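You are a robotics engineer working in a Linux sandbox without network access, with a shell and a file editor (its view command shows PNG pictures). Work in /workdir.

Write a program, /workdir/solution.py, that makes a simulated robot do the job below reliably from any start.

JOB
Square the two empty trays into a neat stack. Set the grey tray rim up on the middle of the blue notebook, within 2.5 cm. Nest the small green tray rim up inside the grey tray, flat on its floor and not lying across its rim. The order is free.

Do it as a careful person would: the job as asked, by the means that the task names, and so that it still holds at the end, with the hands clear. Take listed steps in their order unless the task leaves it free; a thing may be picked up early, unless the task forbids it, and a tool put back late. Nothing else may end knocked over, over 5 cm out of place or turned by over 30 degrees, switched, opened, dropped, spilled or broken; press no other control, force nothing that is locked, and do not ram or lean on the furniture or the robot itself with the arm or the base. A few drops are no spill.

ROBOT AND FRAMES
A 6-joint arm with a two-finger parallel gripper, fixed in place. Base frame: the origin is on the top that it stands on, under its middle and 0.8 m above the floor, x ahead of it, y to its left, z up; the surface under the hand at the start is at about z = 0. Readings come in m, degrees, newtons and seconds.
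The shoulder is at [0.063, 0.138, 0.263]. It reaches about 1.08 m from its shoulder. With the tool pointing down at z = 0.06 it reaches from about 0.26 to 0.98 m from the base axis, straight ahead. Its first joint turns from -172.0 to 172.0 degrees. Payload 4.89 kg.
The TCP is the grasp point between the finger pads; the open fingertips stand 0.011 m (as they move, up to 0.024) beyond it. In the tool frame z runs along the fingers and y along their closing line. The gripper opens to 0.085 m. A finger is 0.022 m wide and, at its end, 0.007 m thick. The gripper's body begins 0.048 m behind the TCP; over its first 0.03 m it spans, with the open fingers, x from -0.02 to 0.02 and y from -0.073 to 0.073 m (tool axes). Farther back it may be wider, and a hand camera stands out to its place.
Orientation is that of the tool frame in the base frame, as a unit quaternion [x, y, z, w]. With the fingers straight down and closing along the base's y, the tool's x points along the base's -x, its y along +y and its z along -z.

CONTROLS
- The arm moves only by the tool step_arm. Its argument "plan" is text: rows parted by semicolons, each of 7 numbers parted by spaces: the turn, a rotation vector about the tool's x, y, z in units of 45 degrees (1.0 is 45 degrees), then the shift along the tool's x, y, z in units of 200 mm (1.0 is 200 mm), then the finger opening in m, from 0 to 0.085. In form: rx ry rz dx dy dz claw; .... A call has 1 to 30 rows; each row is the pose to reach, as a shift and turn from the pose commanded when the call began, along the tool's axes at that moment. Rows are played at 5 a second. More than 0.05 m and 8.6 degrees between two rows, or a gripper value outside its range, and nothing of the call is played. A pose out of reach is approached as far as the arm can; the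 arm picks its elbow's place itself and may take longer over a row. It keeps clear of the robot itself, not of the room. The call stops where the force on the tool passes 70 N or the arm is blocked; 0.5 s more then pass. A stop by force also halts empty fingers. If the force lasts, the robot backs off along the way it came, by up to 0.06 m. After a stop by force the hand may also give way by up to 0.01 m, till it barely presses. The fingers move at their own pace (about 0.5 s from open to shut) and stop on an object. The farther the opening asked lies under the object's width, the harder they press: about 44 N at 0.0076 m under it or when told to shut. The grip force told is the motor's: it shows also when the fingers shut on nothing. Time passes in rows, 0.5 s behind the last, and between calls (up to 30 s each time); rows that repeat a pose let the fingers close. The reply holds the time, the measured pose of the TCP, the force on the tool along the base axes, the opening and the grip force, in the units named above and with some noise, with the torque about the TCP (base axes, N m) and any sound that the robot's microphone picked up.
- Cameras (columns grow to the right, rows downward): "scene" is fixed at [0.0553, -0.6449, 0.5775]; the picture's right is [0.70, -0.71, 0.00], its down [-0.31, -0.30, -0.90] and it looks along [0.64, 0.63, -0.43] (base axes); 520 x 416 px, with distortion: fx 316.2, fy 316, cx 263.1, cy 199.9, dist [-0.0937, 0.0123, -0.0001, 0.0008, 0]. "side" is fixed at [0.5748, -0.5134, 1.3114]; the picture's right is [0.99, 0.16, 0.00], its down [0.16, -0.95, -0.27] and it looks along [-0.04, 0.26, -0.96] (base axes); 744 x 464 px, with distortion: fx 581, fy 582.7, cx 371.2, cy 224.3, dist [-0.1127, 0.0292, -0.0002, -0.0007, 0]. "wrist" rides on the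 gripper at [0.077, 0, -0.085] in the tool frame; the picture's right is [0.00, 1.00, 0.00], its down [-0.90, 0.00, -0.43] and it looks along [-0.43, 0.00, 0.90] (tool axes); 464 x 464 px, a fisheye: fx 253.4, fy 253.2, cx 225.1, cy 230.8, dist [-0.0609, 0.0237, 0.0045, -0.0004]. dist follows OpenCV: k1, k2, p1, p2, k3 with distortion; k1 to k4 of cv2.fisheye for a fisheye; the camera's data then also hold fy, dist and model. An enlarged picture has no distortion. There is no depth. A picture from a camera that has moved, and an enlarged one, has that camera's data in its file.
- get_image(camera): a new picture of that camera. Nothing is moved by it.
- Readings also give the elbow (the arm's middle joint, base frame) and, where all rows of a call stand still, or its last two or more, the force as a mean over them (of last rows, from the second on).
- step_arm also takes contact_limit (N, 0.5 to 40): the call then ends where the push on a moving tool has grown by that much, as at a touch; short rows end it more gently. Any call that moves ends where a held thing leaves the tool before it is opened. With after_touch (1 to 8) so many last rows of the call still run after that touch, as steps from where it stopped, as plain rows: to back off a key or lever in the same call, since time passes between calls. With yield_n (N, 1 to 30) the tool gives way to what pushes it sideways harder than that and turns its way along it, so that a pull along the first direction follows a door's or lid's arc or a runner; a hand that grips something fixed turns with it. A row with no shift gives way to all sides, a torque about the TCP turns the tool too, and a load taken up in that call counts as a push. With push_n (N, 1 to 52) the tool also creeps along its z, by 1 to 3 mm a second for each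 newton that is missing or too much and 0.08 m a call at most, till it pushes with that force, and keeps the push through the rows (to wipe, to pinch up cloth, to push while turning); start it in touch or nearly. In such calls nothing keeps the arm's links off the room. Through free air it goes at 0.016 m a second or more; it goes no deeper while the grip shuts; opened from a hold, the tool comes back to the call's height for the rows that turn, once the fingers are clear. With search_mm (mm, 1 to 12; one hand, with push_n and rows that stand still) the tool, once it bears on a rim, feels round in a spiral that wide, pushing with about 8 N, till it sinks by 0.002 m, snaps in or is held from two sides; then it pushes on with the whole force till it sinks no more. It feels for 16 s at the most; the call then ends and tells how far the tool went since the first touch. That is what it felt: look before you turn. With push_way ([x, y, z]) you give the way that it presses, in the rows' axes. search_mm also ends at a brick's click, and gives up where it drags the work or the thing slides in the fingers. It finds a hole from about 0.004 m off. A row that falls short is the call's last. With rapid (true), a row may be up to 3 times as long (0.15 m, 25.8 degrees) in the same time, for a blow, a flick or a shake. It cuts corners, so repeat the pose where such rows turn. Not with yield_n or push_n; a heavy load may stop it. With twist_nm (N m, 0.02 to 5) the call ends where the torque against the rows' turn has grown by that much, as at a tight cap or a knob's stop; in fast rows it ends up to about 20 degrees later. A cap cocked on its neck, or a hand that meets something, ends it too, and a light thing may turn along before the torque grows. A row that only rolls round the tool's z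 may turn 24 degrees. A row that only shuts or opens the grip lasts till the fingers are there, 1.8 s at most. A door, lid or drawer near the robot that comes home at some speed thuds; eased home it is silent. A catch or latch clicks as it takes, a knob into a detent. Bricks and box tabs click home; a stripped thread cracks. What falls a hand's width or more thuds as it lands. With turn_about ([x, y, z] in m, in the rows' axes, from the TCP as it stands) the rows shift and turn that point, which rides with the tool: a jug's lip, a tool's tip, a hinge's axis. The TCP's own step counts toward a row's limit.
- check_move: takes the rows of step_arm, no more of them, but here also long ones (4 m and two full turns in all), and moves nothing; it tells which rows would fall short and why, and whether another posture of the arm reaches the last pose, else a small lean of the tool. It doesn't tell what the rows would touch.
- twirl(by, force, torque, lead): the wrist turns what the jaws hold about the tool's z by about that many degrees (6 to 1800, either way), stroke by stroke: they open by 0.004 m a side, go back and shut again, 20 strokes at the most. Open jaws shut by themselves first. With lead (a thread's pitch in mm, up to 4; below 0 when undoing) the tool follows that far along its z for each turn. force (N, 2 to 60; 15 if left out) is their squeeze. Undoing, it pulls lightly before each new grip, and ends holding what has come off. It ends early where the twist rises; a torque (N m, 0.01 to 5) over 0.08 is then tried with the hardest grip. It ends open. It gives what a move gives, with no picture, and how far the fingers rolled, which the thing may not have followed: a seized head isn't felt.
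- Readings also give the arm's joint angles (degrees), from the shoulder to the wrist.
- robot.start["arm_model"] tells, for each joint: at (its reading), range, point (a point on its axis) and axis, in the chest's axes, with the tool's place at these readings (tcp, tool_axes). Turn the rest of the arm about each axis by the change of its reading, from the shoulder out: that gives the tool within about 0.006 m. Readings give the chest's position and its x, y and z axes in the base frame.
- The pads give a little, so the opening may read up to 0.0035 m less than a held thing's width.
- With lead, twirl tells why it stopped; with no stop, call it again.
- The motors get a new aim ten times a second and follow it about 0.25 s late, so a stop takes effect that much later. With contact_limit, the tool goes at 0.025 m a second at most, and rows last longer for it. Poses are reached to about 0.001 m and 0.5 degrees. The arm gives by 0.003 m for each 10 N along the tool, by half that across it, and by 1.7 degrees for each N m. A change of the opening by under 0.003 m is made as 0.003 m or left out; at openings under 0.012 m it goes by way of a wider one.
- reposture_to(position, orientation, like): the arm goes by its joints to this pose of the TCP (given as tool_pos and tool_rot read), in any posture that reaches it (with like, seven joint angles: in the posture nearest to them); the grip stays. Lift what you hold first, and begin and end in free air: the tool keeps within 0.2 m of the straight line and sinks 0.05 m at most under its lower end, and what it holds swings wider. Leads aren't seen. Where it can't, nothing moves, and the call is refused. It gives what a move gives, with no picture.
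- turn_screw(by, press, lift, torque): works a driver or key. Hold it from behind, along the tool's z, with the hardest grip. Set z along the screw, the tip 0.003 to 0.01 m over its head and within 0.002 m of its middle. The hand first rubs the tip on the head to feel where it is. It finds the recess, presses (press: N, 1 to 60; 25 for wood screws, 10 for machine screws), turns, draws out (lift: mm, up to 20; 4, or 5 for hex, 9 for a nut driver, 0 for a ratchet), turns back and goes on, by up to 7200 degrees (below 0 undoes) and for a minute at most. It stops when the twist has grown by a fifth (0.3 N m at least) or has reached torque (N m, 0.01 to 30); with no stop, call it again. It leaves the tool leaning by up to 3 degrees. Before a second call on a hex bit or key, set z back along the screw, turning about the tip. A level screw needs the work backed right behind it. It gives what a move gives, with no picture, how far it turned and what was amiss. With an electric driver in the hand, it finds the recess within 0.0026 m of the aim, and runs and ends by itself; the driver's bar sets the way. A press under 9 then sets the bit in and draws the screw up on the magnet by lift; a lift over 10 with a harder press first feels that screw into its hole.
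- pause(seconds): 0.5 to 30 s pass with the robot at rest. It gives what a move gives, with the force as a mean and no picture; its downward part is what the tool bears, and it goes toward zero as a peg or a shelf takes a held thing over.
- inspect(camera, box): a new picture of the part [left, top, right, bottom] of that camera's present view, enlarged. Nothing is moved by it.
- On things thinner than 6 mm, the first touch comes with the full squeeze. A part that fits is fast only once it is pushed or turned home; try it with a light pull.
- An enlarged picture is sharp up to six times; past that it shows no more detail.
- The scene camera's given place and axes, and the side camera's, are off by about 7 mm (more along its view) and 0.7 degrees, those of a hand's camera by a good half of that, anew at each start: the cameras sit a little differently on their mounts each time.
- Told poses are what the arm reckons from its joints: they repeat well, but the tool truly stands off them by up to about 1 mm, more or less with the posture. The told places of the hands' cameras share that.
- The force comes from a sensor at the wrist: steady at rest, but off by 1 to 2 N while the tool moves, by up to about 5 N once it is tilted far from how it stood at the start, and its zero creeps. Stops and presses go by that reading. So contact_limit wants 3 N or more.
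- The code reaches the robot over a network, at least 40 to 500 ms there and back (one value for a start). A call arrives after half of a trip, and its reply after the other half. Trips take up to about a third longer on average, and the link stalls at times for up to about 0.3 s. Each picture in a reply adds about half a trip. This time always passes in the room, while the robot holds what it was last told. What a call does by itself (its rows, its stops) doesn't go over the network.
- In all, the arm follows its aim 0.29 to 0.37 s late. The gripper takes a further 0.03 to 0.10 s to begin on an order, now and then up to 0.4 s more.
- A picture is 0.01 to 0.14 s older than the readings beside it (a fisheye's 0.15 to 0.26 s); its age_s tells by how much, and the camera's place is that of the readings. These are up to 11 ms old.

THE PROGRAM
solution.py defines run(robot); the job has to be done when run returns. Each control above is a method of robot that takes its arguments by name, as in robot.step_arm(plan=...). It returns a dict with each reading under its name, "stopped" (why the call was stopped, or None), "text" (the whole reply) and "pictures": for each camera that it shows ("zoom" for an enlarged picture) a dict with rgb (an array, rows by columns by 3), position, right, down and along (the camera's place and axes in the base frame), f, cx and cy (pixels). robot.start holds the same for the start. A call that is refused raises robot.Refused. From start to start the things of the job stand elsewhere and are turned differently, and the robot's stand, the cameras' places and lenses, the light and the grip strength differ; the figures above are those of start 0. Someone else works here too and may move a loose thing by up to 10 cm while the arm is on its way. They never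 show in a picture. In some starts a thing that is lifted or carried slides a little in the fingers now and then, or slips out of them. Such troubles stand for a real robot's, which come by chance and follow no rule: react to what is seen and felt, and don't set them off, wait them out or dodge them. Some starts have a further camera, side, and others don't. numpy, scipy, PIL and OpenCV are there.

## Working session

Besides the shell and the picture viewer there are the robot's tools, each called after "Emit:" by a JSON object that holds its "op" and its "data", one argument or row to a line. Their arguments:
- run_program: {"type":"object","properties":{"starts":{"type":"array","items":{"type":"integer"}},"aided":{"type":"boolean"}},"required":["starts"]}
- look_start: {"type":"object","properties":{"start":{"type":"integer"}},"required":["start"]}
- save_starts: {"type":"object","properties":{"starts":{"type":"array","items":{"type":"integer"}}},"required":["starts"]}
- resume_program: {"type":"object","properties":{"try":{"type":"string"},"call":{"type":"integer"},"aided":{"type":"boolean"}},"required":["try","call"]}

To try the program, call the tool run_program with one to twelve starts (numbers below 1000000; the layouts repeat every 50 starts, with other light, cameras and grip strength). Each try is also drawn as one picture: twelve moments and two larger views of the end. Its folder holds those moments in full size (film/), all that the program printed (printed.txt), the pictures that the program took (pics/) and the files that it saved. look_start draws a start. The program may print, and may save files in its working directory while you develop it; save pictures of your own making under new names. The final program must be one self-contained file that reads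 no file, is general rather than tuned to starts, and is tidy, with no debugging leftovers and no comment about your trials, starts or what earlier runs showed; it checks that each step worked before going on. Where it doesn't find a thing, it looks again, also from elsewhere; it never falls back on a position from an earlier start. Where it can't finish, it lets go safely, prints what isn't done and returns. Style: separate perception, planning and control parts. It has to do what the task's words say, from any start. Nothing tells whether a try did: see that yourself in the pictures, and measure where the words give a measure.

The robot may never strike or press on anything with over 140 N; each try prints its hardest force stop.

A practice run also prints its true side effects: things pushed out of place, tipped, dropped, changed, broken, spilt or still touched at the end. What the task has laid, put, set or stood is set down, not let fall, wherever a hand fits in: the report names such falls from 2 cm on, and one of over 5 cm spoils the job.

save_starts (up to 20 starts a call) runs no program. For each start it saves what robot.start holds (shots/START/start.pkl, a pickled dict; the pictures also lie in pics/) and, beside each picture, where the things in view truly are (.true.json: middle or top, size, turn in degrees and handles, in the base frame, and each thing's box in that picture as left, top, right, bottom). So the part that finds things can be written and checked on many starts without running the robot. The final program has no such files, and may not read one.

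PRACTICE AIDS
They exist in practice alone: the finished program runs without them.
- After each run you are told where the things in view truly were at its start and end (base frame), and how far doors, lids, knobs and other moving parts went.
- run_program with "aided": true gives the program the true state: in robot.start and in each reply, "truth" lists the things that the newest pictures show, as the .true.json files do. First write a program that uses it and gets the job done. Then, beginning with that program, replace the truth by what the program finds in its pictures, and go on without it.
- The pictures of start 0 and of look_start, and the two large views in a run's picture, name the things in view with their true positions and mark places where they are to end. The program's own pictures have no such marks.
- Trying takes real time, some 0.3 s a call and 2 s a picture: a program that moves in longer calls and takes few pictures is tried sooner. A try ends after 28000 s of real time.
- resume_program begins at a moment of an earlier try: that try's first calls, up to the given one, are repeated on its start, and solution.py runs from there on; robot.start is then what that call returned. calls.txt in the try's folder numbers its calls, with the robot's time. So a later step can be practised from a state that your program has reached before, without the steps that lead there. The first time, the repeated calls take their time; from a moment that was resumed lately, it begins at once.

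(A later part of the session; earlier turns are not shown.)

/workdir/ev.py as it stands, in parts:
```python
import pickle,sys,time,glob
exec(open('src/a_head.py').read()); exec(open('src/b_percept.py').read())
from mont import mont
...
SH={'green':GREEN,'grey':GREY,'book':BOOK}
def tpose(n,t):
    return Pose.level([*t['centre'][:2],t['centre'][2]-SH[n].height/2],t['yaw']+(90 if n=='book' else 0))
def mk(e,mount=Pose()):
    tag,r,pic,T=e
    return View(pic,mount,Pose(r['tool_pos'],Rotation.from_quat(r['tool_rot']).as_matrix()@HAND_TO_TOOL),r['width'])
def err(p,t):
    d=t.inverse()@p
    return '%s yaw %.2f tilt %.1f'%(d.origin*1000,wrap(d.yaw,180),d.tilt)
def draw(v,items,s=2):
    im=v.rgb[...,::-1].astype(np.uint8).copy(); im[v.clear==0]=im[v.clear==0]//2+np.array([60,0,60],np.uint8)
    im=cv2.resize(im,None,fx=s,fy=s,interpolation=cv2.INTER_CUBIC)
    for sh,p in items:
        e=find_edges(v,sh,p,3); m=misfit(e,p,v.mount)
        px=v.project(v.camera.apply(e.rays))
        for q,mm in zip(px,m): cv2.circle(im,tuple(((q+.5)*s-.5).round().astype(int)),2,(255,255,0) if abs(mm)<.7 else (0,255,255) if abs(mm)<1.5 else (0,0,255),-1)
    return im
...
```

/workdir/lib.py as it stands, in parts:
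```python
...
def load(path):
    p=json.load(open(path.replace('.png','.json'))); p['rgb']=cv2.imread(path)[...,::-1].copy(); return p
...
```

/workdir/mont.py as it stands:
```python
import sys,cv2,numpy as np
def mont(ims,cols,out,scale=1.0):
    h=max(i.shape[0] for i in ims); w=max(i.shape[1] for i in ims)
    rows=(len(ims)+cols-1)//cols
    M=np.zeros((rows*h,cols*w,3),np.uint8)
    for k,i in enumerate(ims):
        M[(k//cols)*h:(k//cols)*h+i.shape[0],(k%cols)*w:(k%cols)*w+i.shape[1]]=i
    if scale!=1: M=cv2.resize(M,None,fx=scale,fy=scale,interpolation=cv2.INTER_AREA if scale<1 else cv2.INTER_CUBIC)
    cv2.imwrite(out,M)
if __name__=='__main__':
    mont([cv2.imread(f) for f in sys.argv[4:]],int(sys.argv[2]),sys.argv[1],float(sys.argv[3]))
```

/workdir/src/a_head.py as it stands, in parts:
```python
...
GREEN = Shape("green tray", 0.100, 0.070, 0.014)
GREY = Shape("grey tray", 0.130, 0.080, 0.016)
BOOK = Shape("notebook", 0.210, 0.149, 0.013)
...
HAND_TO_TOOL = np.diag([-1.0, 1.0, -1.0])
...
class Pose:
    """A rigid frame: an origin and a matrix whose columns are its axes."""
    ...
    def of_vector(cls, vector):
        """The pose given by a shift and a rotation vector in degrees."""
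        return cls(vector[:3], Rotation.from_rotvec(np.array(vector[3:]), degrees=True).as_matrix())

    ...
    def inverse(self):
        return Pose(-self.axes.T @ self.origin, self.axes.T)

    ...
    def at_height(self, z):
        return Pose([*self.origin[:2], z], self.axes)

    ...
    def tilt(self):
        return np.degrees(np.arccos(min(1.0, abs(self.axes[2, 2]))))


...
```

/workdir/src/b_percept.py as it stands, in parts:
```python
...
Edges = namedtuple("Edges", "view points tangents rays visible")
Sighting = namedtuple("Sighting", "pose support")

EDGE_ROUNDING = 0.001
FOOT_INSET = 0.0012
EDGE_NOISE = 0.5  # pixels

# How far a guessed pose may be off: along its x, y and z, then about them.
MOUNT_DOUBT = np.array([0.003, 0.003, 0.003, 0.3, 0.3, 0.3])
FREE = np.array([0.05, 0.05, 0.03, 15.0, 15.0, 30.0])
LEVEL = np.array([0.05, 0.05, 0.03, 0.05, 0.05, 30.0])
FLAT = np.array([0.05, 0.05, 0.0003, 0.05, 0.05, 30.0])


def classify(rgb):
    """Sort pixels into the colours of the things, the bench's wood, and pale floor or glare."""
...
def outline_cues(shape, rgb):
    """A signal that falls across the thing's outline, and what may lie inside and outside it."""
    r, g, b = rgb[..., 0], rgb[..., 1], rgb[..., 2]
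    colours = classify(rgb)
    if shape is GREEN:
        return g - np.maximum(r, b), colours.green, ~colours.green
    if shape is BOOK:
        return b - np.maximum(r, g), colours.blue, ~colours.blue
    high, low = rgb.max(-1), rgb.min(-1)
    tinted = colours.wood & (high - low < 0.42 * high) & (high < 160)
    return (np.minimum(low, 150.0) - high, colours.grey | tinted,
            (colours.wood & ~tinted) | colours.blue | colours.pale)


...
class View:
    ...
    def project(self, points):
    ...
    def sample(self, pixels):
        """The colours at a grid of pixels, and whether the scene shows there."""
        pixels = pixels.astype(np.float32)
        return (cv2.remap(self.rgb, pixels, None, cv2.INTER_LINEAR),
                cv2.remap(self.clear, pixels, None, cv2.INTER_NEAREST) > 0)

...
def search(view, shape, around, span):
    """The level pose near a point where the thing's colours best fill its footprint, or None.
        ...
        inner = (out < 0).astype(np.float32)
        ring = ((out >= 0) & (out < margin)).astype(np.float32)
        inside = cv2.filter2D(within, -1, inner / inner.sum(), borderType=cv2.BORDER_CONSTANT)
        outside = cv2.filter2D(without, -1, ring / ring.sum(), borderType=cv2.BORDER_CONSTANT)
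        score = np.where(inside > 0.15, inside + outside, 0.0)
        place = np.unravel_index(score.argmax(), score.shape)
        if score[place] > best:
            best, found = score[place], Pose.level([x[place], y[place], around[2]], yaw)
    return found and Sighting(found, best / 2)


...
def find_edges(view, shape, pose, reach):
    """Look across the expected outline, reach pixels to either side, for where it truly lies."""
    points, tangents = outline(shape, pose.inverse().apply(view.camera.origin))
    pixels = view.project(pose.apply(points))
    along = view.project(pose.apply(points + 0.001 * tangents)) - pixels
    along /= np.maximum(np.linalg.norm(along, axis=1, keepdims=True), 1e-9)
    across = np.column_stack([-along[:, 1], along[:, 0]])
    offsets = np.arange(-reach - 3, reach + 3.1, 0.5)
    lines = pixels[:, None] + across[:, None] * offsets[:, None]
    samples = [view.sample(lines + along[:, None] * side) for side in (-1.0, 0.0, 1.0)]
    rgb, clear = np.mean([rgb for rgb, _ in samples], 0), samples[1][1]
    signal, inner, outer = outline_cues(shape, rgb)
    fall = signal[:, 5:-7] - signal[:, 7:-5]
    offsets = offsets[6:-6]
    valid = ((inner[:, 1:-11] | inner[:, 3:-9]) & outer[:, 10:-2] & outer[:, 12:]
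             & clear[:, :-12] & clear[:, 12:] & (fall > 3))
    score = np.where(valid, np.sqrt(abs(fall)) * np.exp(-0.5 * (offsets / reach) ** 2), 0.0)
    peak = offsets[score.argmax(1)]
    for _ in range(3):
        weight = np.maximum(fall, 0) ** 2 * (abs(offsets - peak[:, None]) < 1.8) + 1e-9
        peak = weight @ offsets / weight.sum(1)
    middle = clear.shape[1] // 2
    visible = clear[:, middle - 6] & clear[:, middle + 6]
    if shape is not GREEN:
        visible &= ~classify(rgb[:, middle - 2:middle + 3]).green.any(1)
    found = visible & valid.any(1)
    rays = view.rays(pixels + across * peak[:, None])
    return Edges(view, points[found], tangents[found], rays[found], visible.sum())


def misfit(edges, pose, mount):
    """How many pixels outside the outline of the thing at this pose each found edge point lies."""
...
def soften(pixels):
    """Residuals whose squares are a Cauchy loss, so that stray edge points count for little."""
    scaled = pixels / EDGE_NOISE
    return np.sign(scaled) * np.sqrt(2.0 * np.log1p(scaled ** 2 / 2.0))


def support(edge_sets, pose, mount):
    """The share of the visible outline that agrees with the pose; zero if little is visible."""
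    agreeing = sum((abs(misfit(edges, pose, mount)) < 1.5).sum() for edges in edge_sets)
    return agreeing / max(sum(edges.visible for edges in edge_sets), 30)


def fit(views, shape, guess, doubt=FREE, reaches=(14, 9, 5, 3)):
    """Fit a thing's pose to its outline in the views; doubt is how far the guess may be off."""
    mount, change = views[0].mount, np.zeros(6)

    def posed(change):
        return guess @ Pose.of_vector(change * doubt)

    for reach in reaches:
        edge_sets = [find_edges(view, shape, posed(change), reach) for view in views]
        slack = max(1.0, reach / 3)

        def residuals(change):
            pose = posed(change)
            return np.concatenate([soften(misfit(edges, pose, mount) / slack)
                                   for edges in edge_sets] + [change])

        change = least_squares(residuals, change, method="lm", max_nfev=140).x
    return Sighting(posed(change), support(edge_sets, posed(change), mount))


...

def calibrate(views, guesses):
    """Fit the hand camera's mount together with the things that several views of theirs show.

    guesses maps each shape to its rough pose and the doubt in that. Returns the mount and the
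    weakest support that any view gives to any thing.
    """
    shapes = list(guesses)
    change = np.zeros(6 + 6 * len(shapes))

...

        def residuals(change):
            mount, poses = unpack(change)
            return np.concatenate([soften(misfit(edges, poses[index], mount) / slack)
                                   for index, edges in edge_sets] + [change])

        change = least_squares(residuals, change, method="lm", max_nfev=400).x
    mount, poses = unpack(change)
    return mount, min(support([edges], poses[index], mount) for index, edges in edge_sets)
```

View /workdir/view/a.png

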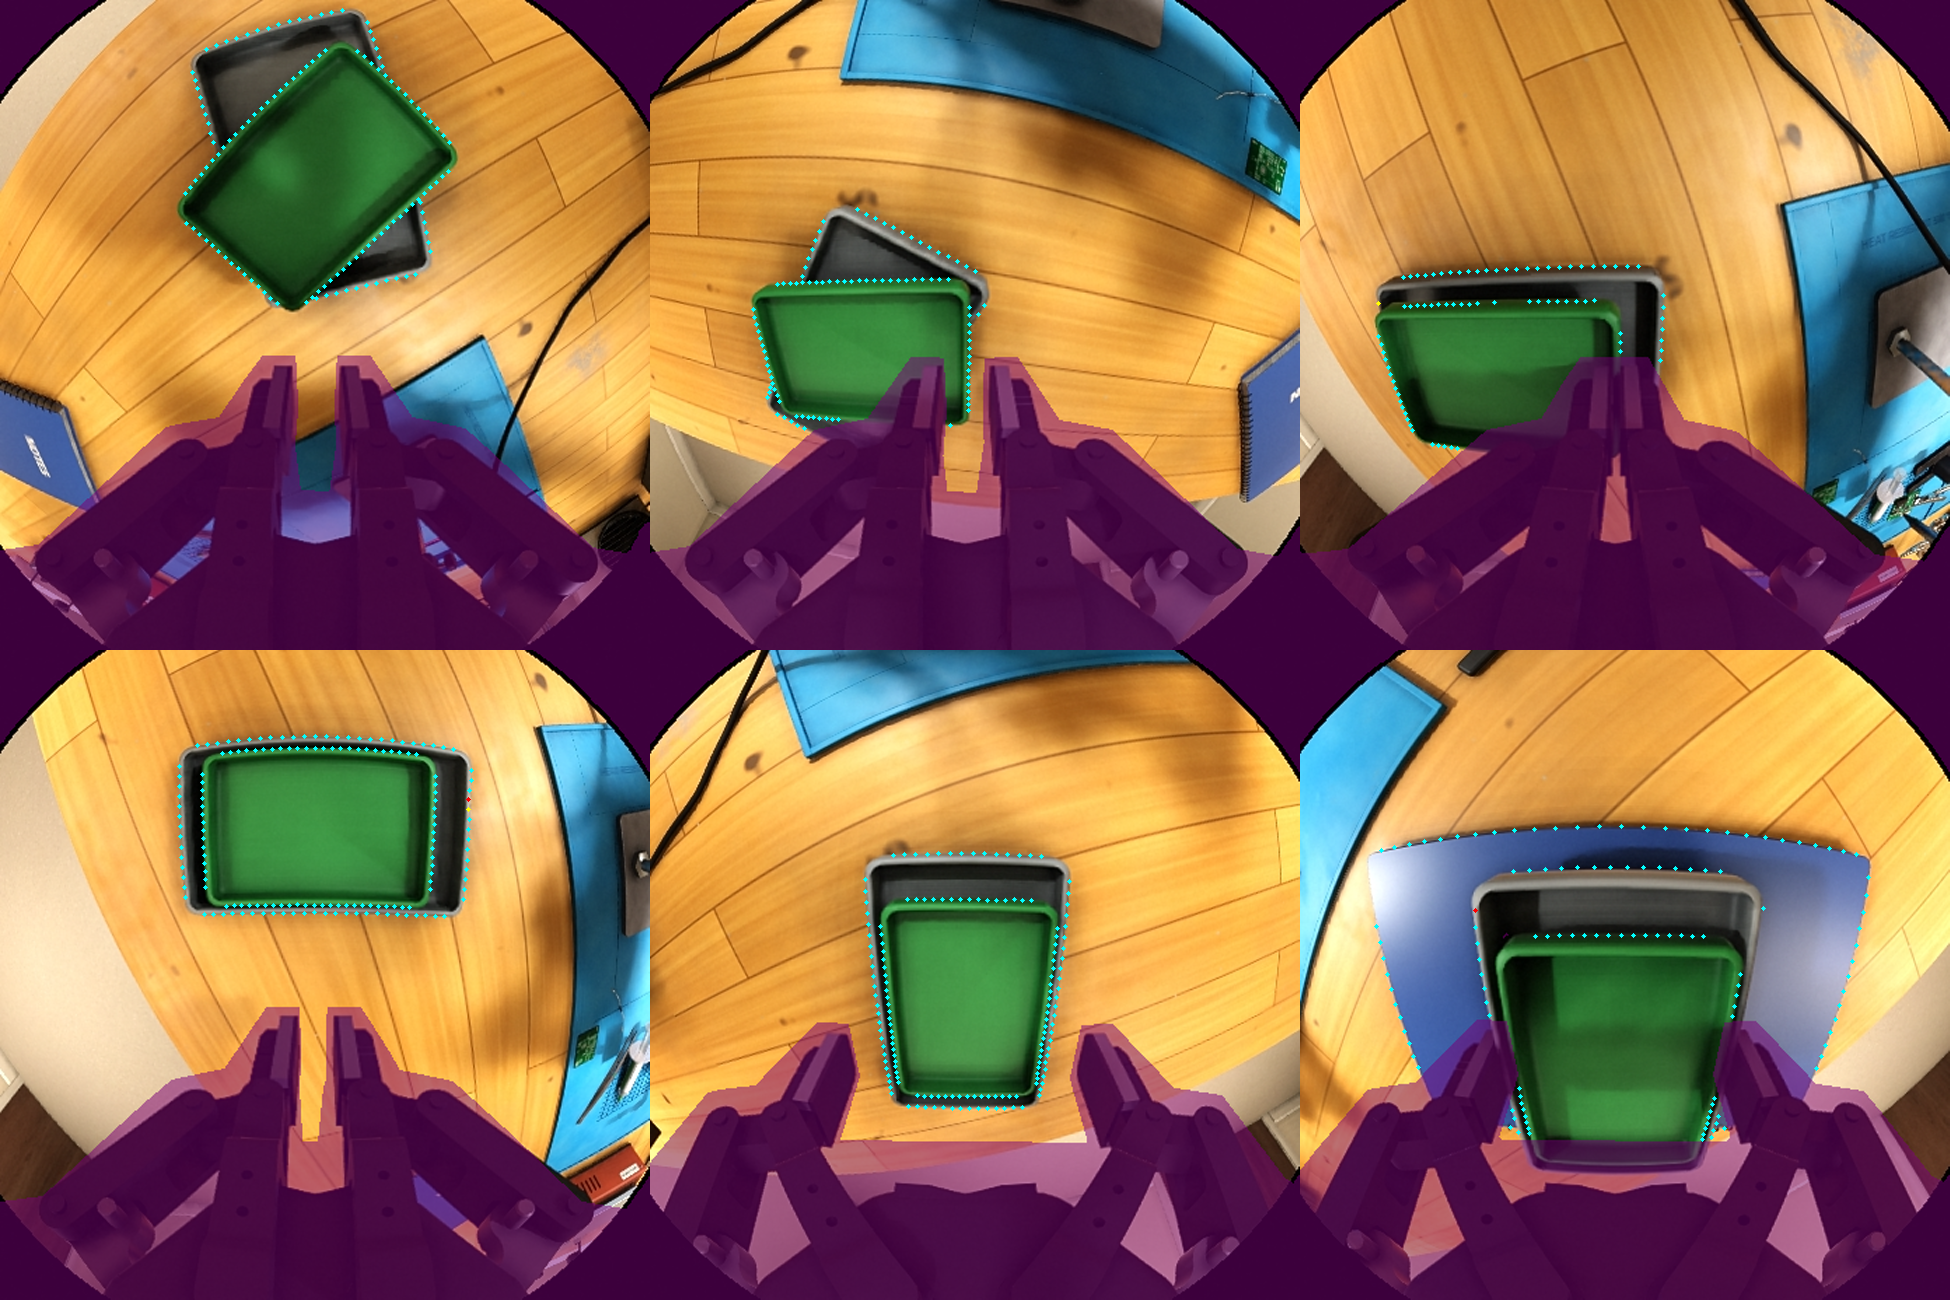

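```bash
cd /workdir && python3 - <<'E'
import re
s=open('src/b_percept.py').read()
old=s[s.index('def fit(views'):s.index('def calibrate(')]
new='''def fit(view, shape, guess, doubt, pivot=None, reaches=(14, 9, 5, 3)):
    """Fit a thing's pose to its outline; doubt is how far the guess may be off about the pivot."""
    pivot = pivot or guess
    change = np.zeros(6)

    def posed(change):
        return pivot @ Pose.of_vector(change * doubt) @ pivot.inverse() @ guess

    for reach in reaches:
        edges = find_edges(view, shape, posed(change), reach)
        slack = max(1.0, reach / 3)

        def residuals(change):
            return np.concatenate([soften(misfit(edges, posed(change), view.mount) / slack), change])

        change = least_squares(residuals, change, method="lm", max_nfev=140).x
    return Sighting(posed(change), support(edges, posed(change), view.mount))


def fit_resting(view, shape, guess):
    """Fit a thing that lies still: level, unless its outline clearly shows a tilt."""
    if shape is BOOK:
        return fit(view, shape, guess, FLAT)
    free = fit(view, shape, guess, FREE)
    level = Pose.level(free.pose.origin, free.pose.yaw)
    if shape is GREEN:
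        return free if free.pose.tilt > 2.5 else fit(view, shape, level, LEVEL, reaches=(4, 3))
    flat = most_supported(fit(view, shape, level.at_height(z), FLAT) for z in (0.0, BOOK.height))
    return free if free.pose.tilt > 2.5 and free.support > flat.support + 0.1 else flat


def most_supported(sightings):
    return max(sightings, key=lambda sighting: sighting.support)


def recognise(view, shape, guess, span=0.14):
    """The best fit of a thing at its guessed pose or, failing that, within a span around it."""
    sightings = [fit_resting(view, shape, guess)]
    if sightings[0].support < GOOD_SUPPORT:
        found = search(view, shape, guess.origin, span)
        if found:
            sightings.append(fit_resting(view, shape, found))
    return most_supported(sightings)


def crowding(views, points):
    """The share of points in space that clutter may fill: no view sees bare ground past them."""
    bare, shown = np.zeros((2, len(points)), bool)
    for view in views:
        rgb, clear = view.sample(view.project(points)[None])
        colours = classify(rgb)
        ground = colours.wood | colours.blue | colours.green | colours.pale
        ground |= colours.grey & (rgb.max(-1) > 110)
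        bare |= (clear & ground)[0]
        shown |= clear[0]
    return np.mean(shown & ~bare)


'''
s=s.replace(old,new)
old=s[s.index('def support('):s.index('def fit(view')]
new='''def support(edges, pose, mount):
    """The share of the visible outline that agrees with the pose; low if little is visible."""
    return (abs(misfit(edges, pose, mount)) < 1.5).sum() / max(edges.visible, 30)


'''
s=s.replace(old,new)
s=s.replace('support([edges], poses[index], mount)','support(edges, poses[index], mount)')
s=s.replace('    return found and Sighting(found, best / 2)','    return found')
s=s.replace('''FLAT = np.array([0.05, 0.05, 0.0003, 0.05, 0.05, 30.0])
''','''FLAT = np.array([0.05, 0.05, 0.0003, 0.05, 0.05, 30.0])
GRIPPED = np.array([0.01, 0.0002, 0.004, 0.1, 5.0, 0.1])
''')
s=s.replace('''EDGE_NOISE = 0.5  # pixels
''','''EDGE_NOISE = 0.5  # pixels
GOOD_SUPPORT = 0.8
FAIR_SUPPORT = 0.6
''')
open('src/b_percept.py','w').write(s)
E
cat > t4.py <<'E'
from ev import *
for run in sys.argv[1:]:
    log=pickle.load(open(f'runs/{run}/log.pkl','rb'))
    views=[mk(e) for e in log[1:5]]; T=log[1][3]
    g=tpose('green',T['green']); y=tpose('grey',T['grey'])
    mount,sup=calibrate(views,{GREEN:(g,FREE),GREY:(y,FLAT)})
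    print(run)
    for k,e in enumerate(log):
        r=e[1]; hand=Pose(r['tool_pos'],Rotation.from_quat(r['tool_rot']).as_matrix()@HAND_TO_TOOL)
        v=mk(e,mount)
        if e[0] in('shut','hover','in'):
            n='green' if k<11 else 'grey'
            tp=tpose(n,e[3][n])
            for nm,d in (('G',GRIPPED),('T',np.array([0.01,0.0002,0.001,0.1,0.3,0.1]))):
                s=fit(v,SH[n],tp,d,hand); h=hand.inverse()@s.pose
                print('  ',nm,e[0],n,err(s.pose,tp),'s%.2f'%s.support,'| in hand',h.origin*1000,end='')
            print()
        if e[0] in('final','check'):
            tp=tpose('grey',e[3]['grey']); s=fit_resting(v,GREY,tp); print('  ',e[0],err(s.pose,tp),'s%.2f'%s.support)
E
python3 t4.py 006_start1 006_start2 006_start3 006_start4
python3 - <<'E'
import pickle,numpy as np
for k in range(0,30,3):
    s=pickle.load(open(f'/workdir/shots/{k}/start.pkl','rb'))
    p=s['tool_pos']; x,y=p[0]-0.06,p[1]
    print(k,s['joint angles'][-1],round(np.degrees(np.arctan2(y,x)-np.arcsin(.134/np.hypot(x,y))),1),s['arm_model']['joints'][0] if 'joints' in s['arm_model'] else list(s['arm_model']), s['pictures']['wrist']['right'])
E
```

```text
006_start1
   G shut green [ 0.33 -0.91 -0.34] yaw 0.12 tilt 1.2 s0.96 | in hand [  0.65 -48.45 -30.94]   T shut green [ 0.41 -0.72 -0.26] yaw 0.10 tilt 0.4 s0.96 | in hand [  0.46 -48.38 -30.86]
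   G hover green [-0.04 -2.4  -1.04] yaw 0.07 tilt 0.4 s0.94 | in hand [  2.42 -48.62 -32.16]   T hover green [ 0.03 -2.32 -0.93] yaw 0.07 tilt 0.1 s0.94 | in hand [  2.34 -48.55 -32.04]
   G hover green [ 0.11 -1.21 -1.41] yaw 0.04 tilt 0.1 s0.98 | in hand [  2.11 -48.28 -31.92]   T hover green [ 0.26 -1.13 -1.22] yaw 0.02 tilt 0.1 s1.00 | in hand [  2.03 -48.14 -31.73]
   G in green [-0.   -2.55 -0.18] yaw -0.12 tilt 0.2 s0.89 | in hand [  2.93 -48.41 -30.19]   T in green [ 0.02 -2.49 -0.13] yaw -0.13 tilt 0.0 s0.89 | in hand [  2.87 -48.39 -30.14]
   check [ 0.38 -0.32  0.1 ] yaw 0.12 tilt 0.0 s0.99
   G shut grey [ 0.67 -0.67 -0.03] yaw 0.01 tilt 0.1 s1.00 | in hand [ -0.55   0.69 -16.43]   T shut grey [ 0.66 -0.72  0.15] yaw 0.04 tilt 0.1 s1.00 | in hand [ -0.53   0.74 -16.25]
   G hover grey [ 2.71 -0.45  0.53] yaw 0.03 tilt 0.5 s0.79 | in hand [ -1.54   0.19 -15.37]   T hover grey [ 2.77 -0.49  0.5 ] yaw 0.02 tilt 0.2 s0.79 | in hand [ -1.6    0.22 -15.4 ]
   final [  6.15  -3.72 -13.  ] yaw 0.35 tilt 0.0 s0.90
006_start2
   G shut green [-0.34  1.19  1.06] yaw -0.12 tilt 0.4 s0.94 | in hand [ -1.25 -48.28 -29.37]   T shut green [-0.42  1.09  0.96] yaw -0.11 tilt 0.1 s0.94 | in hand [ -1.16 -48.36 -29.47]
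   G hover green [-0.24 -0.51 -0.22] yaw -0.07 tilt 1.1 s0.96 | in hand [  0.44 -49.11 -31.23]   T hover green [-0.23 -0.66 -0.12] yaw -0.05 tilt 0.2 s0.96 | in hand [  0.59 -49.11 -31.13]
   G hover green [-0.17 -0.36 -1.26] yaw -0.02 tilt 1.1 s0.94 | in hand [  0.19 -49.11 -31.47]   T hover green [-0.16 -0.46 -1.12] yaw -0.03 tilt 0.2 s0.94 | in hand [  0.29 -49.1  -31.33]
   G in green [ 0.03 -1.08 -0.31] yaw -0.11 tilt 1.8 s0.85 | in hand [  1.93 -49.07 -30.72]   T in green [ 0.1  -1.26  0.03] yaw -0.02 tilt 0.0 s0.81 | in hand [  2.11 -49.01 -30.38]
   check [0.3  0.81 0.17] yaw -0.35 tilt 0.0 s1.00
   G shut grey [ 0.69  0.93 -0.37] yaw -0.24 tilt 0.3 s1.00 | in hand [ -0.57  -0.86 -16.36]   T shut grey [ 0.67  0.94 -0.21] yaw -0.24 tilt 0.1 s1.00 | in hand [ -0.55  -0.86 -16.21]
   G hover grey [ 0.92  0.31 -1.31] yaw 0.01 tilt 4.5 s0.76 | in hand [ -1.74   0.52 -17.1 ]   T hover grey [0.37 0.58 0.78] yaw 0.04 tilt 0.3 s0.57 | in hand [ -1.19   0.25 -15.02]
   final [-0.76  1.59  0.79] yaw -0.27 tilt 0.0 s1.00
006_start3
   G shut green [ 0.05 -0.96  0.28] yaw 0.11 tilt 1.2 s0.96 | in hand [  0.4  -48.74 -29.63]   T shut green [ 0.08 -0.82  0.32] yaw 0.10 tilt 0.4 s0.94 | in hand [  0.26 -48.7  -29.59]
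   G hover green [-0.22 -0.68 -0.72] yaw 0.03 tilt 0.7 s1.00 | in hand [  0.31 -48.99 -30.21]   T hover green [-0.23 -0.76 -0.73] yaw 0.02 tilt 0.3 s1.00 | in hand [  0.39 -49.   -30.21]
   G hover green [-0.17 -1.1  -0.39] yaw 0.02 tilt 0.7 s1.00 | in hand [  0.47 -48.82 -30.37]   T hover green [-0.19 -1.19 -0.42] yaw 0.01 tilt 0.3 s1.00 | in hand [  0.56 -48.84 -30.4 ]
   G in green [-0.08 -0.    0.96] yaw 0.01 tilt 0.5 s0.48 | in hand [ -0.26 -48.53 -28.81]   T in green [-0.11 -0.23  0.96] yaw -0.02 tilt 0.2 s0.48 | in hand [ -0.03 -48.57 -28.82]
   check [0.01 0.22 0.08] yaw 0.21 tilt 0.0 s1.00
   G shut grey [-0.    0.17  1.09] yaw 0.13 tilt 0.4 s1.00 | in hand [ -0.1   -0.55 -15.4 ]   T shut grey [0.01 0.17 0.96] yaw 0.13 tilt 0.2 s1.00 | in hand [ -0.11  -0.54 -15.54]
   G hover grey [0.46 0.08 1.15] yaw 0.09 tilt 0.4 s1.00 | in hand [ -0.65  -0.12 -18.15]   T hover grey [0.44 0.07 1.15] yaw 0.08 tilt 0.2 s1.00 | in hand [ -0.63  -0.12 -18.15]
   final [-0.82  0.23  1.17] yaw 0.20 tilt 0.0 s0.95
006_start4
   G shut green [ 0.29 -0.82 -0.82] yaw 0.06 tilt 1.0 s0.96 | in hand [  0.53 -49.23 -30.66]   T shut green [ 0.39 -0.64 -0.67] yaw 0.04 tilt 0.4 s0.94 | in hand [  0.35 -49.12 -30.51]
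   G hover green [ 0.2  -1.64 -0.98] yaw -0.01 tilt 0.2 s1.00 | in hand [  1.49 -48.05 -31.58]   T hover green [ 0.21 -1.67 -0.96] yaw -0.00 tilt 0.1 s0.98 | in hand [  1.52 -48.05 -31.56]
   G hover green [-0.05 -2.58 -2.34] yaw 0.08 tilt 0.0 s0.89 | in hand [  2.47 -48.75 -32.23]   T hover green [ 0.24 -2.41 -1.98] yaw 0.05 tilt 0.1 s0.94 | in hand [  2.3  -48.45 -31.87]
   G in green [ 0.01 -4.04 -0.63] yaw -0.05 tilt 1.9 s0.78 | in hand [  4.17 -48.17 -30.23]   T in green [ 0.06 -4.43 -0.36] yaw -0.01 tilt 0.1 s0.65 | in hand [  4.56 -48.11 -29.96]
   check [ 0.95 -0.2   0.16] yaw 0.21 tilt 0.0 s1.00
   G shut grey [ 1.48 -0.9  -0.4 ] yaw 0.06 tilt 0.1 s1.00 | in hand [ -1.39  -0.24 -16.4 ]   T shut grey [ 1.48 -0.9  -0.36] yaw 0.06 tilt 0.1 s1.00 | in hand [ -1.39  -0.24 -16.36]
   G hover grey [ 1.48 -1.07  0.7 ] yaw -0.06 tilt 0.2 s0.97 | in hand [ -1.29   0.3  -15.61]   T hover grey [ 1.47 -1.07  0.7 ] yaw -0.06 tilt 0.1 s0.97 | in hand [ -1.28   0.3  -15.61]
   final [ 1.11 -0.72  1.45] yaw -0.07 tilt 0.0 s1.00
0 -1.4 -1.5 ['at', 'range', 'point', 'axis', 'slides', 'tcp', 'tool_axes'] [ 9.0e-04  1.0e+00 -1.9e-03]
3 -21.8 -21.7 ['at', 'range', 'point', 'axis', 'slides', 'tcp', 'tool_axes'] [-1.2e-03  1.0e+00 -2.0e-04]
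6 -2.7 -2.7 ['at', 'range', 'point', 'axis', 'slides', 'tcp', 'tool_axes'] [-3.0e-04  1.0e+00 -2.2e-03]
9 -33.1 -33.1 ['at', 'range', 'point', 'axis', 'slides', 'tcp', 'tool_axes'] [-4.0e-04  1.0e+00 -1.1e-03]
12 -59.5 -59.5 ['at', 'range', 'point', 'axis', 'slides', 'tcp', 'tool_axes'] [-2.e-04  1.e+00 -0.e+00]
15 -61.4 -61.3 ['at', 'range', 'point', 'axis', 'slides', 'tcp', 'tool_axes'] [-1.1e-03  1.0e+00  2.0e-04]
18 -19.4 -19.4 ['at', 'range', 'point', 'axis', 'slides', 'tcp', 'tool_axes'] [-0.0013  1.     -0.0014]
21 -37.4 -37.6 ['at', 'range', 'point', 'axis', 'slides', 'tcp', 'tool_axes'] [ 0.0011  1.     -0.0018]
24 -0.1 -0.3 ['at', 'range', 'point', 'axis', 'slides', 'tcp', 'tool_axes'] [-2.e-04  1.e+00 -1.e-04]
27 6.2 6.2 ['at', 'range', 'point', 'axis', 'slides', 'tcp', 'tool_axes'] [ 5.e-04  1.e+00 -7.e-04]
```

```bash
cd /workdir && cat > t5.py <<'E'
from ev import *
ims=[]
def cal(run):
    log=pickle.load(open(f'runs/{run}/log.pkl','rb'))
    views=[mk(e) for e in log[1:5]]; T=log[1][3]
    mount,sup=calibrate(views,{GREEN:(tpose('green',T['green']),FREE),GREY:(tpose('grey',T['grey']),FLAT)})
    return log,mount
log,mount=cal('006_start1')
e=log[-1]; v=mk(e,mount); tp=tpose('grey',e[3]['grey'])
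ims.append(draw(v,[(GREY,tp)],4)[100:900,500:1400])
ims.append(draw(v,[],4)[100:900,500:1400])
log,mount=cal('006_start4')
e=log[8]; v=mk(e,mount); tp=tpose('green',e[3]['green'])
ims.append(draw(v,[],4)[600:1400,150:1050])
e=log[6]; v=mk(e,mount)
ims.append(draw(v,[],4)[600:1400,150:1050])
mont(ims,2,'view/a.png')
E
python3 t5.py
```

```text
(no output)
```

View /workdir/view/a.png

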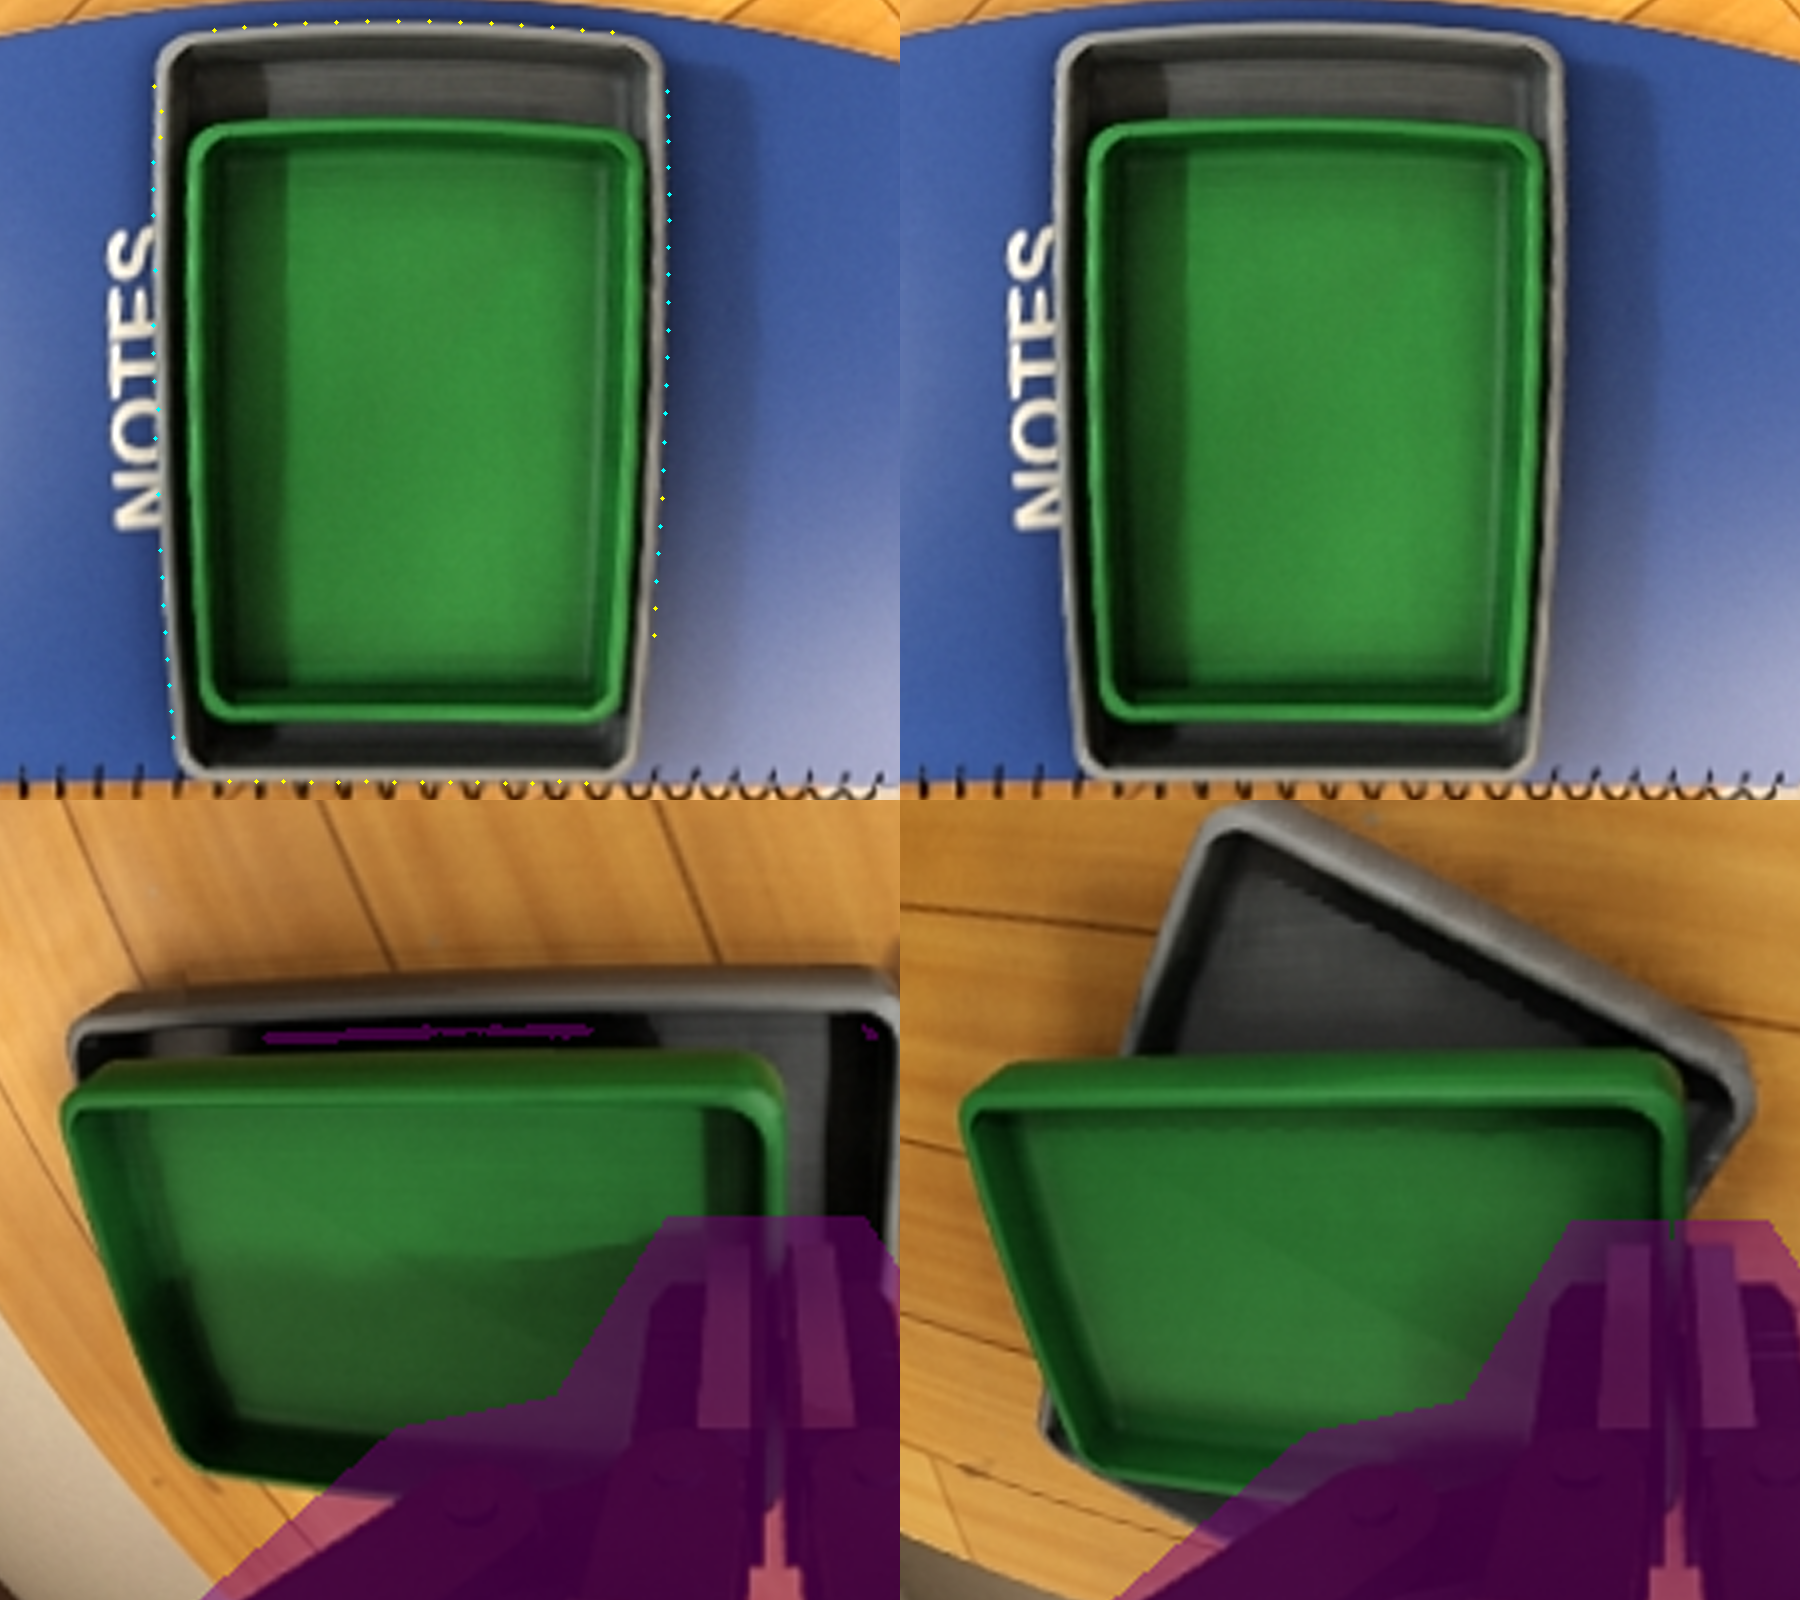

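```bash
cd /workdir && python3 - <<'E'
s=open('src/b_percept.py').read()
s=s.replace('Sighting = namedtuple("Sighting", "pose support")','Sighting = namedtuple("Sighting", "pose agreeing support")')
old=s[s.index('def support('):s.index('def fit(view')]
new='''def judge(edges, pose, mount):
    """Count the edge points that agree with a pose; its support is their share of those in view."""
    agreeing = (abs(misfit(edges, pose, mount)) < 1.5).sum()
    return Sighting(pose, agreeing, agreeing / max(edges.visible, 30))


'''
s=s.replace(old,new)
s=s.replace('return Sighting(posed(change), support(edges, posed(change), view.mount))','return judge(edges, posed(change), view.mount)')
s=s.replace('min(support(edges, poses[index], mount) for','min(judge(edges, poses[index], mount).support for')
s=s.replace('most_supported','best_of').replace('key=lambda sighting: sighting.support','key=lambda sighting: sighting.agreeing')
s=s.replace('free.support > flat.support + 0.1','free.agreeing > 1.1 * flat.agreeing')
s=s.replace('''    for _ in range(3):
        weight = np.maximum(fall, 0) ** 2 * (abs(offsets - peak[:, None]) < 1.8) + 1e-9
        peak = weight @ offsets / weight.sum(1)
''','''    for _ in range(3):
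        if MATTE and (shape is GREEN or MATTE > 1):
            rows, at = np.arange(len(peak)), np.abs(offsets - peak[:, None]).argmin(1) + 6
            contrast = rgb[rows, at - 4] - rgb[rows, at + 4]
            fall = ((rgb[:, 5:-7] - rgb[:, 7:-5]) * contrast[:, None]).sum(-1)
        weight = np.maximum(fall, 0) ** 2 * (abs(offsets - peak[:, None]) < 1.8) + 1e-9
        peak = weight @ offsets / weight.sum(1)
''')
s=s.replace('return g - np.maximum(r, b), colours.green','return (g - (r + b) / 2 if EXG else g - np.maximum(r, b)), colours.green')
s=s.replace('EDGE_ROUNDING = 0.001\n','EDGE_ROUNDING = 0.001\nMATTE = 0\nEXG = 0\n')
open('src/b_percept.py','w').write(s)
E
cat > t4.py <<'E'
import ev
from ev import *
logs=[pickle.load(open(f'runs/006_start{k}/log.pkl','rb')) for k in (1,2,3,4)]
for ev.MATTE,ev.EXG,ev.FOOT_INSET in [(0,0,.0012),(0,1,.0012),(1,0,.0012),(1,1,.0012),(2,1,.0012),(1,1,.0006),(1,1,0.)]:
  print(ev.MATTE,ev.EXG,ev.FOOT_INSET)
  for log in logs:
    views=[mk(e) for e in log[1:5]]; T=log[1][3]
    mount,sup=calibrate(views,{GREEN:(tpose('green',T['green']),FREE),GREY:(tpose('grey',T['grey']),FLAT)})
    out=''
    for k,e in enumerate(log):
        r=e[1]; hand=Pose(r['tool_pos'],Rotation.from_quat(r['tool_rot']).as_matrix()@HAND_TO_TOOL)
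        v=mk(e,mount)
        if k==3:
            tp=tpose('green',e[3]['green']); s=fit_resting(v,GREEN,tp); out+=' top '+str((tp.inverse()@s.pose).origin*1000)
        if e[0] in('shut','hover') and k<11:
            tp=tpose('green',e[3]['green'])
            s=fit(v,GREEN,tp,GRIPPED,hand); h=hand.inverse()@s.pose
            out+=' | %s t%.1f s%.2f'%(h.origin[[0,2]]*1000,h.tilt,s.support)
        if e[0] in('final',):
            tp=tpose('grey',e[3]['grey']); s=fit_resting(v,GREY,tp); out+=' || '+err(s.pose,tp)+' s%.2f'%s.support
    print('  ',out)
E
python3 t4.py
```

```text
0 0 0.0012
    top [ 0.38 -0.01  0.12] | [  0.65 -30.94] t1.3 s0.96 | [  2.42 -32.16] t0.5 s0.94 | [  2.11 -31.92] t0.0 s0.98 || [6.   0.07 0.76] yaw 0.10 tilt 0.0 s0.72
    top [-0.57  0.53  0.2 ] | [ -1.25 -29.37] t0.2 s0.94 | [  0.44 -31.23] t1.0 s0.96 | [  0.19 -31.47] t1.1 s0.94 || [-0.76  1.59  0.79] yaw -0.27 tilt 0.0 s1.00
    top [-0.57 -0.42 -0.13] | [  0.4  -29.63] t1.0 s0.96 | [  0.31 -30.21] t0.8 s1.00 | [  0.47 -30.37] t0.8 s1.00 || [-0.82  0.23  1.17] yaw 0.20 tilt 0.0 s0.95
    top [ 0.82  0.2  -0.12] | [  0.53 -30.66] t1.0 s0.96 | [  1.49 -31.58] t0.4 s1.00 | [  2.47 -32.23] t0.3 s0.89 || [ 1.11 -0.72  1.45] yaw -0.07 tilt 0.0 s1.00
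0 1 0.0012
    top [ 0.4  -0.    0.04] | [  0.54 -30.92] t1.0 s0.96 | [  1.52 -31.65] t1.6 s0.94 | [  1.22 -31.34] t1.1 s1.00 || [5.99 0.07 0.76] yaw 0.10 tilt 0.0 s0.72
    top [-0.55  0.56  0.06] | [ -1.31 -29.35] t0.4 s0.94 | [ -0.47 -30.88] t0.3 s1.00 | [ -0.73 -31.05] t0.4 s1.00 || [-0.76  1.59  0.79] yaw -0.27 tilt 0.0 s1.00
    top [-0.54 -0.37 -0.27] | [  0.41 -29.63] t0.7 s0.94 | [ -0.24 -29.83] t0.4 s0.96 | [ -0.13 -29.95] t0.4 s0.98 || [-0.83  0.23  1.17] yaw 0.20 tilt 0.0 s0.95
    top [ 0.83  0.2  -0.21] | [  0.45 -30.65] t0.8 s0.96 | [  0.78 -31.25] t0.9 s1.00 | [  1.27 -31.38] t1.0 s0.98 || [ 1.1  -0.72  1.45] yaw -0.07 tilt 0.0 s1.00
1 0 0.0012
    top [0.38 0.01 0.05] | [  0.66 -31.18] t1.6 s0.96 | [  1.3  -32.13] t0.5 s0.94 | [  1.01 -31.81] t0.2 s1.00 || [5.98 0.07 0.76] yaw 0.10 tilt 0.0 s0.72
    top [-0.58  0.57  0.08] | [ -1.33 -29.46] t0.3 s0.94 | [ -0.75 -31.24] t0.3 s0.94 | [ -0.92 -31.5 ] t0.3 s0.94 || [-0.78  1.6   0.79] yaw -0.27 tilt 0.0 s1.00
    top [-0.57 -0.34 -0.28] | [  0.4  -29.78] t1.0 s0.96 | [ -0.41 -30.15] t0.2 s0.98 | [ -0.32 -30.36] t0.1 s0.98 || [-0.81  0.22  1.17] yaw 0.21 tilt 0.0 s0.95
    top [ 0.79  0.22 -0.22] | [  0.45 -30.76] t1.0 s0.96 | [  0.44 -31.61] t0.3 s0.98 | [  0.96 -31.79] t0.2 s0.96 || [ 1.11 -0.7   1.45] yaw -0.07 tilt 0.0 s1.00
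1 1 0.0012
    top [0.38 0.01 0.05] | [  0.65 -31.16] t1.5 s0.96 | [  1.3  -32.13] t0.5 s0.94 | [  1.   -31.83] t0.2 s0.98 || [5.98 0.07 0.76] yaw 0.10 tilt 0.0 s0.72
    top [-0.57  0.57  0.07] | [ -1.31 -29.49] t0.3 s0.94 | [ -0.82 -31.21] t0.3 s1.00 | [ -0.97 -31.49] t0.3 s1.00 || [-0.77  1.6   0.79] yaw -0.27 tilt 0.0 s1.00
    top [-0.57 -0.34 -0.28] | [  0.41 -29.76] t1.1 s0.94 | [ -0.44 -30.14] t0.2 s0.96 | [ -0.35 -30.36] t0.1 s0.98 || [-0.81  0.22  1.17] yaw 0.21 tilt 0.0 s0.95
    top [ 0.79  0.23 -0.22] | [  0.45 -30.76] t1.1 s0.96 | [  0.42 -31.6 ] t0.3 s1.00 | [  0.94 -31.78] t0.2 s0.98 || [ 1.11 -0.71  1.45] yaw -0.07 tilt 0.0 s1.00
2 1 0.0012
    top [ 0.36 -0.    2.52] | [  0.66 -28.72] t1.5 s0.98 | [  1.29 -29.71] t0.3 s0.93 | [  1.   -29.38] t0.1 s0.98 || [0.75 0.34 1.6 ] yaw -0.03 tilt 0.0 s0.76
    top [-0.55  0.57  2.16] | [ -1.32 -27.35] t0.2 s0.94 | [ -0.81 -29.14] t0.3 s1.00 | [ -0.97 -29.44] t0.3 s1.00 || [-0.9   1.87  1.67] yaw -0.35 tilt 0.0 s1.00
    top [-0.55 -0.35  2.5 ] | [  0.51 -27.1 ] t1.0 s0.96 | [ -0.36 -27.41] t0.3 s0.98 | [ -0.28 -27.63] t0.1 s0.98 || [0.48 0.99 0.65] yaw 0.12 tilt 0.0 s0.76
    top [0.77 0.22 2.07] | [  0.45 -28.46] t1.1 s0.94 | [  0.39 -29.28] t0.3 s0.98 | [  0.92 -29.48] t0.2 s0.98 || [ 1.29 -0.5   2.14] yaw 0.00 tilt 0.0 s0.99
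1 1 0.0006
    top [0.38 0.01 0.05] | [  1.11 -31.3 ] t0.8 s0.96 | [  1.81 -32.26] t0.0 s0.94 | [  1.49 -31.9 ] t0.4 s1.00 || [5.98 0.07 0.76] yaw 0.10 tilt 0.0 s0.72
    top [-0.57  0.57  0.07] | [ -0.79 -29.45] t0.5 s0.94 | [ -0.32 -31.3 ] t0.7 s1.00 | [ -0.48 -31.55] t0.7 s1.00 || [-0.77  1.6   0.79] yaw -0.27 tilt 0.0 s1.00
    top [-0.57 -0.34 -0.28] | [  0.95 -29.83] t0.7 s0.96 | [  0.07 -30.21] t0.6 s0.94 | [  0.16 -30.45] t0.6 s0.96 || [-0.81  0.22  1.17] yaw 0.21 tilt 0.0 s0.95
    top [ 0.79  0.23 -0.22] | [  0.94 -30.9 ] t0.4 s0.96 | [  0.93 -31.69] t0.6 s1.00 | [  1.51 -32.02] t0.5 s0.94 || [ 1.11 -0.71  1.45] yaw -0.07 tilt 0.0 s1.00
1 1 0.0
    top [0.38 0.01 0.05] | [  1.6  -31.31] t0.4 s0.96 | [  2.35 -32.4 ] t0.4 s0.90 | [  2.01 -32.05] t0.8 s1.00 || [5.98 0.07 0.76] yaw 0.10 tilt 0.0 s0.72
    top [-0.57  0.57  0.07] | [ -0.09 -29.48] t0.2 s0.82 | [  0.22 -31.52] t1.2 s1.00 | [  0.06 -31.78] t1.1 s0.98 || [-0.77  1.6   0.79] yaw -0.27 tilt 0.0 s1.00
    top [-0.57 -0.34 -0.28] | [  1.44 -29.99] t0.0 s0.94 | [  0.57 -30.28] t1.1 s0.94 | [  0.66 -30.56] t1.0 s0.96 || [-0.81  0.22  1.17] yaw 0.21 tilt 0.0 s0.95
    top [ 0.79  0.23 -0.22] | [  1.46 -31.02] t0.2 s0.96 | [  1.45 -31.82] t1.1 s0.98 | [  2.06 -32.2 ] t0.8 s0.92 || [ 1.11 -0.71  1.45] yaw -0.07 tilt 0.0 s1.00
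```

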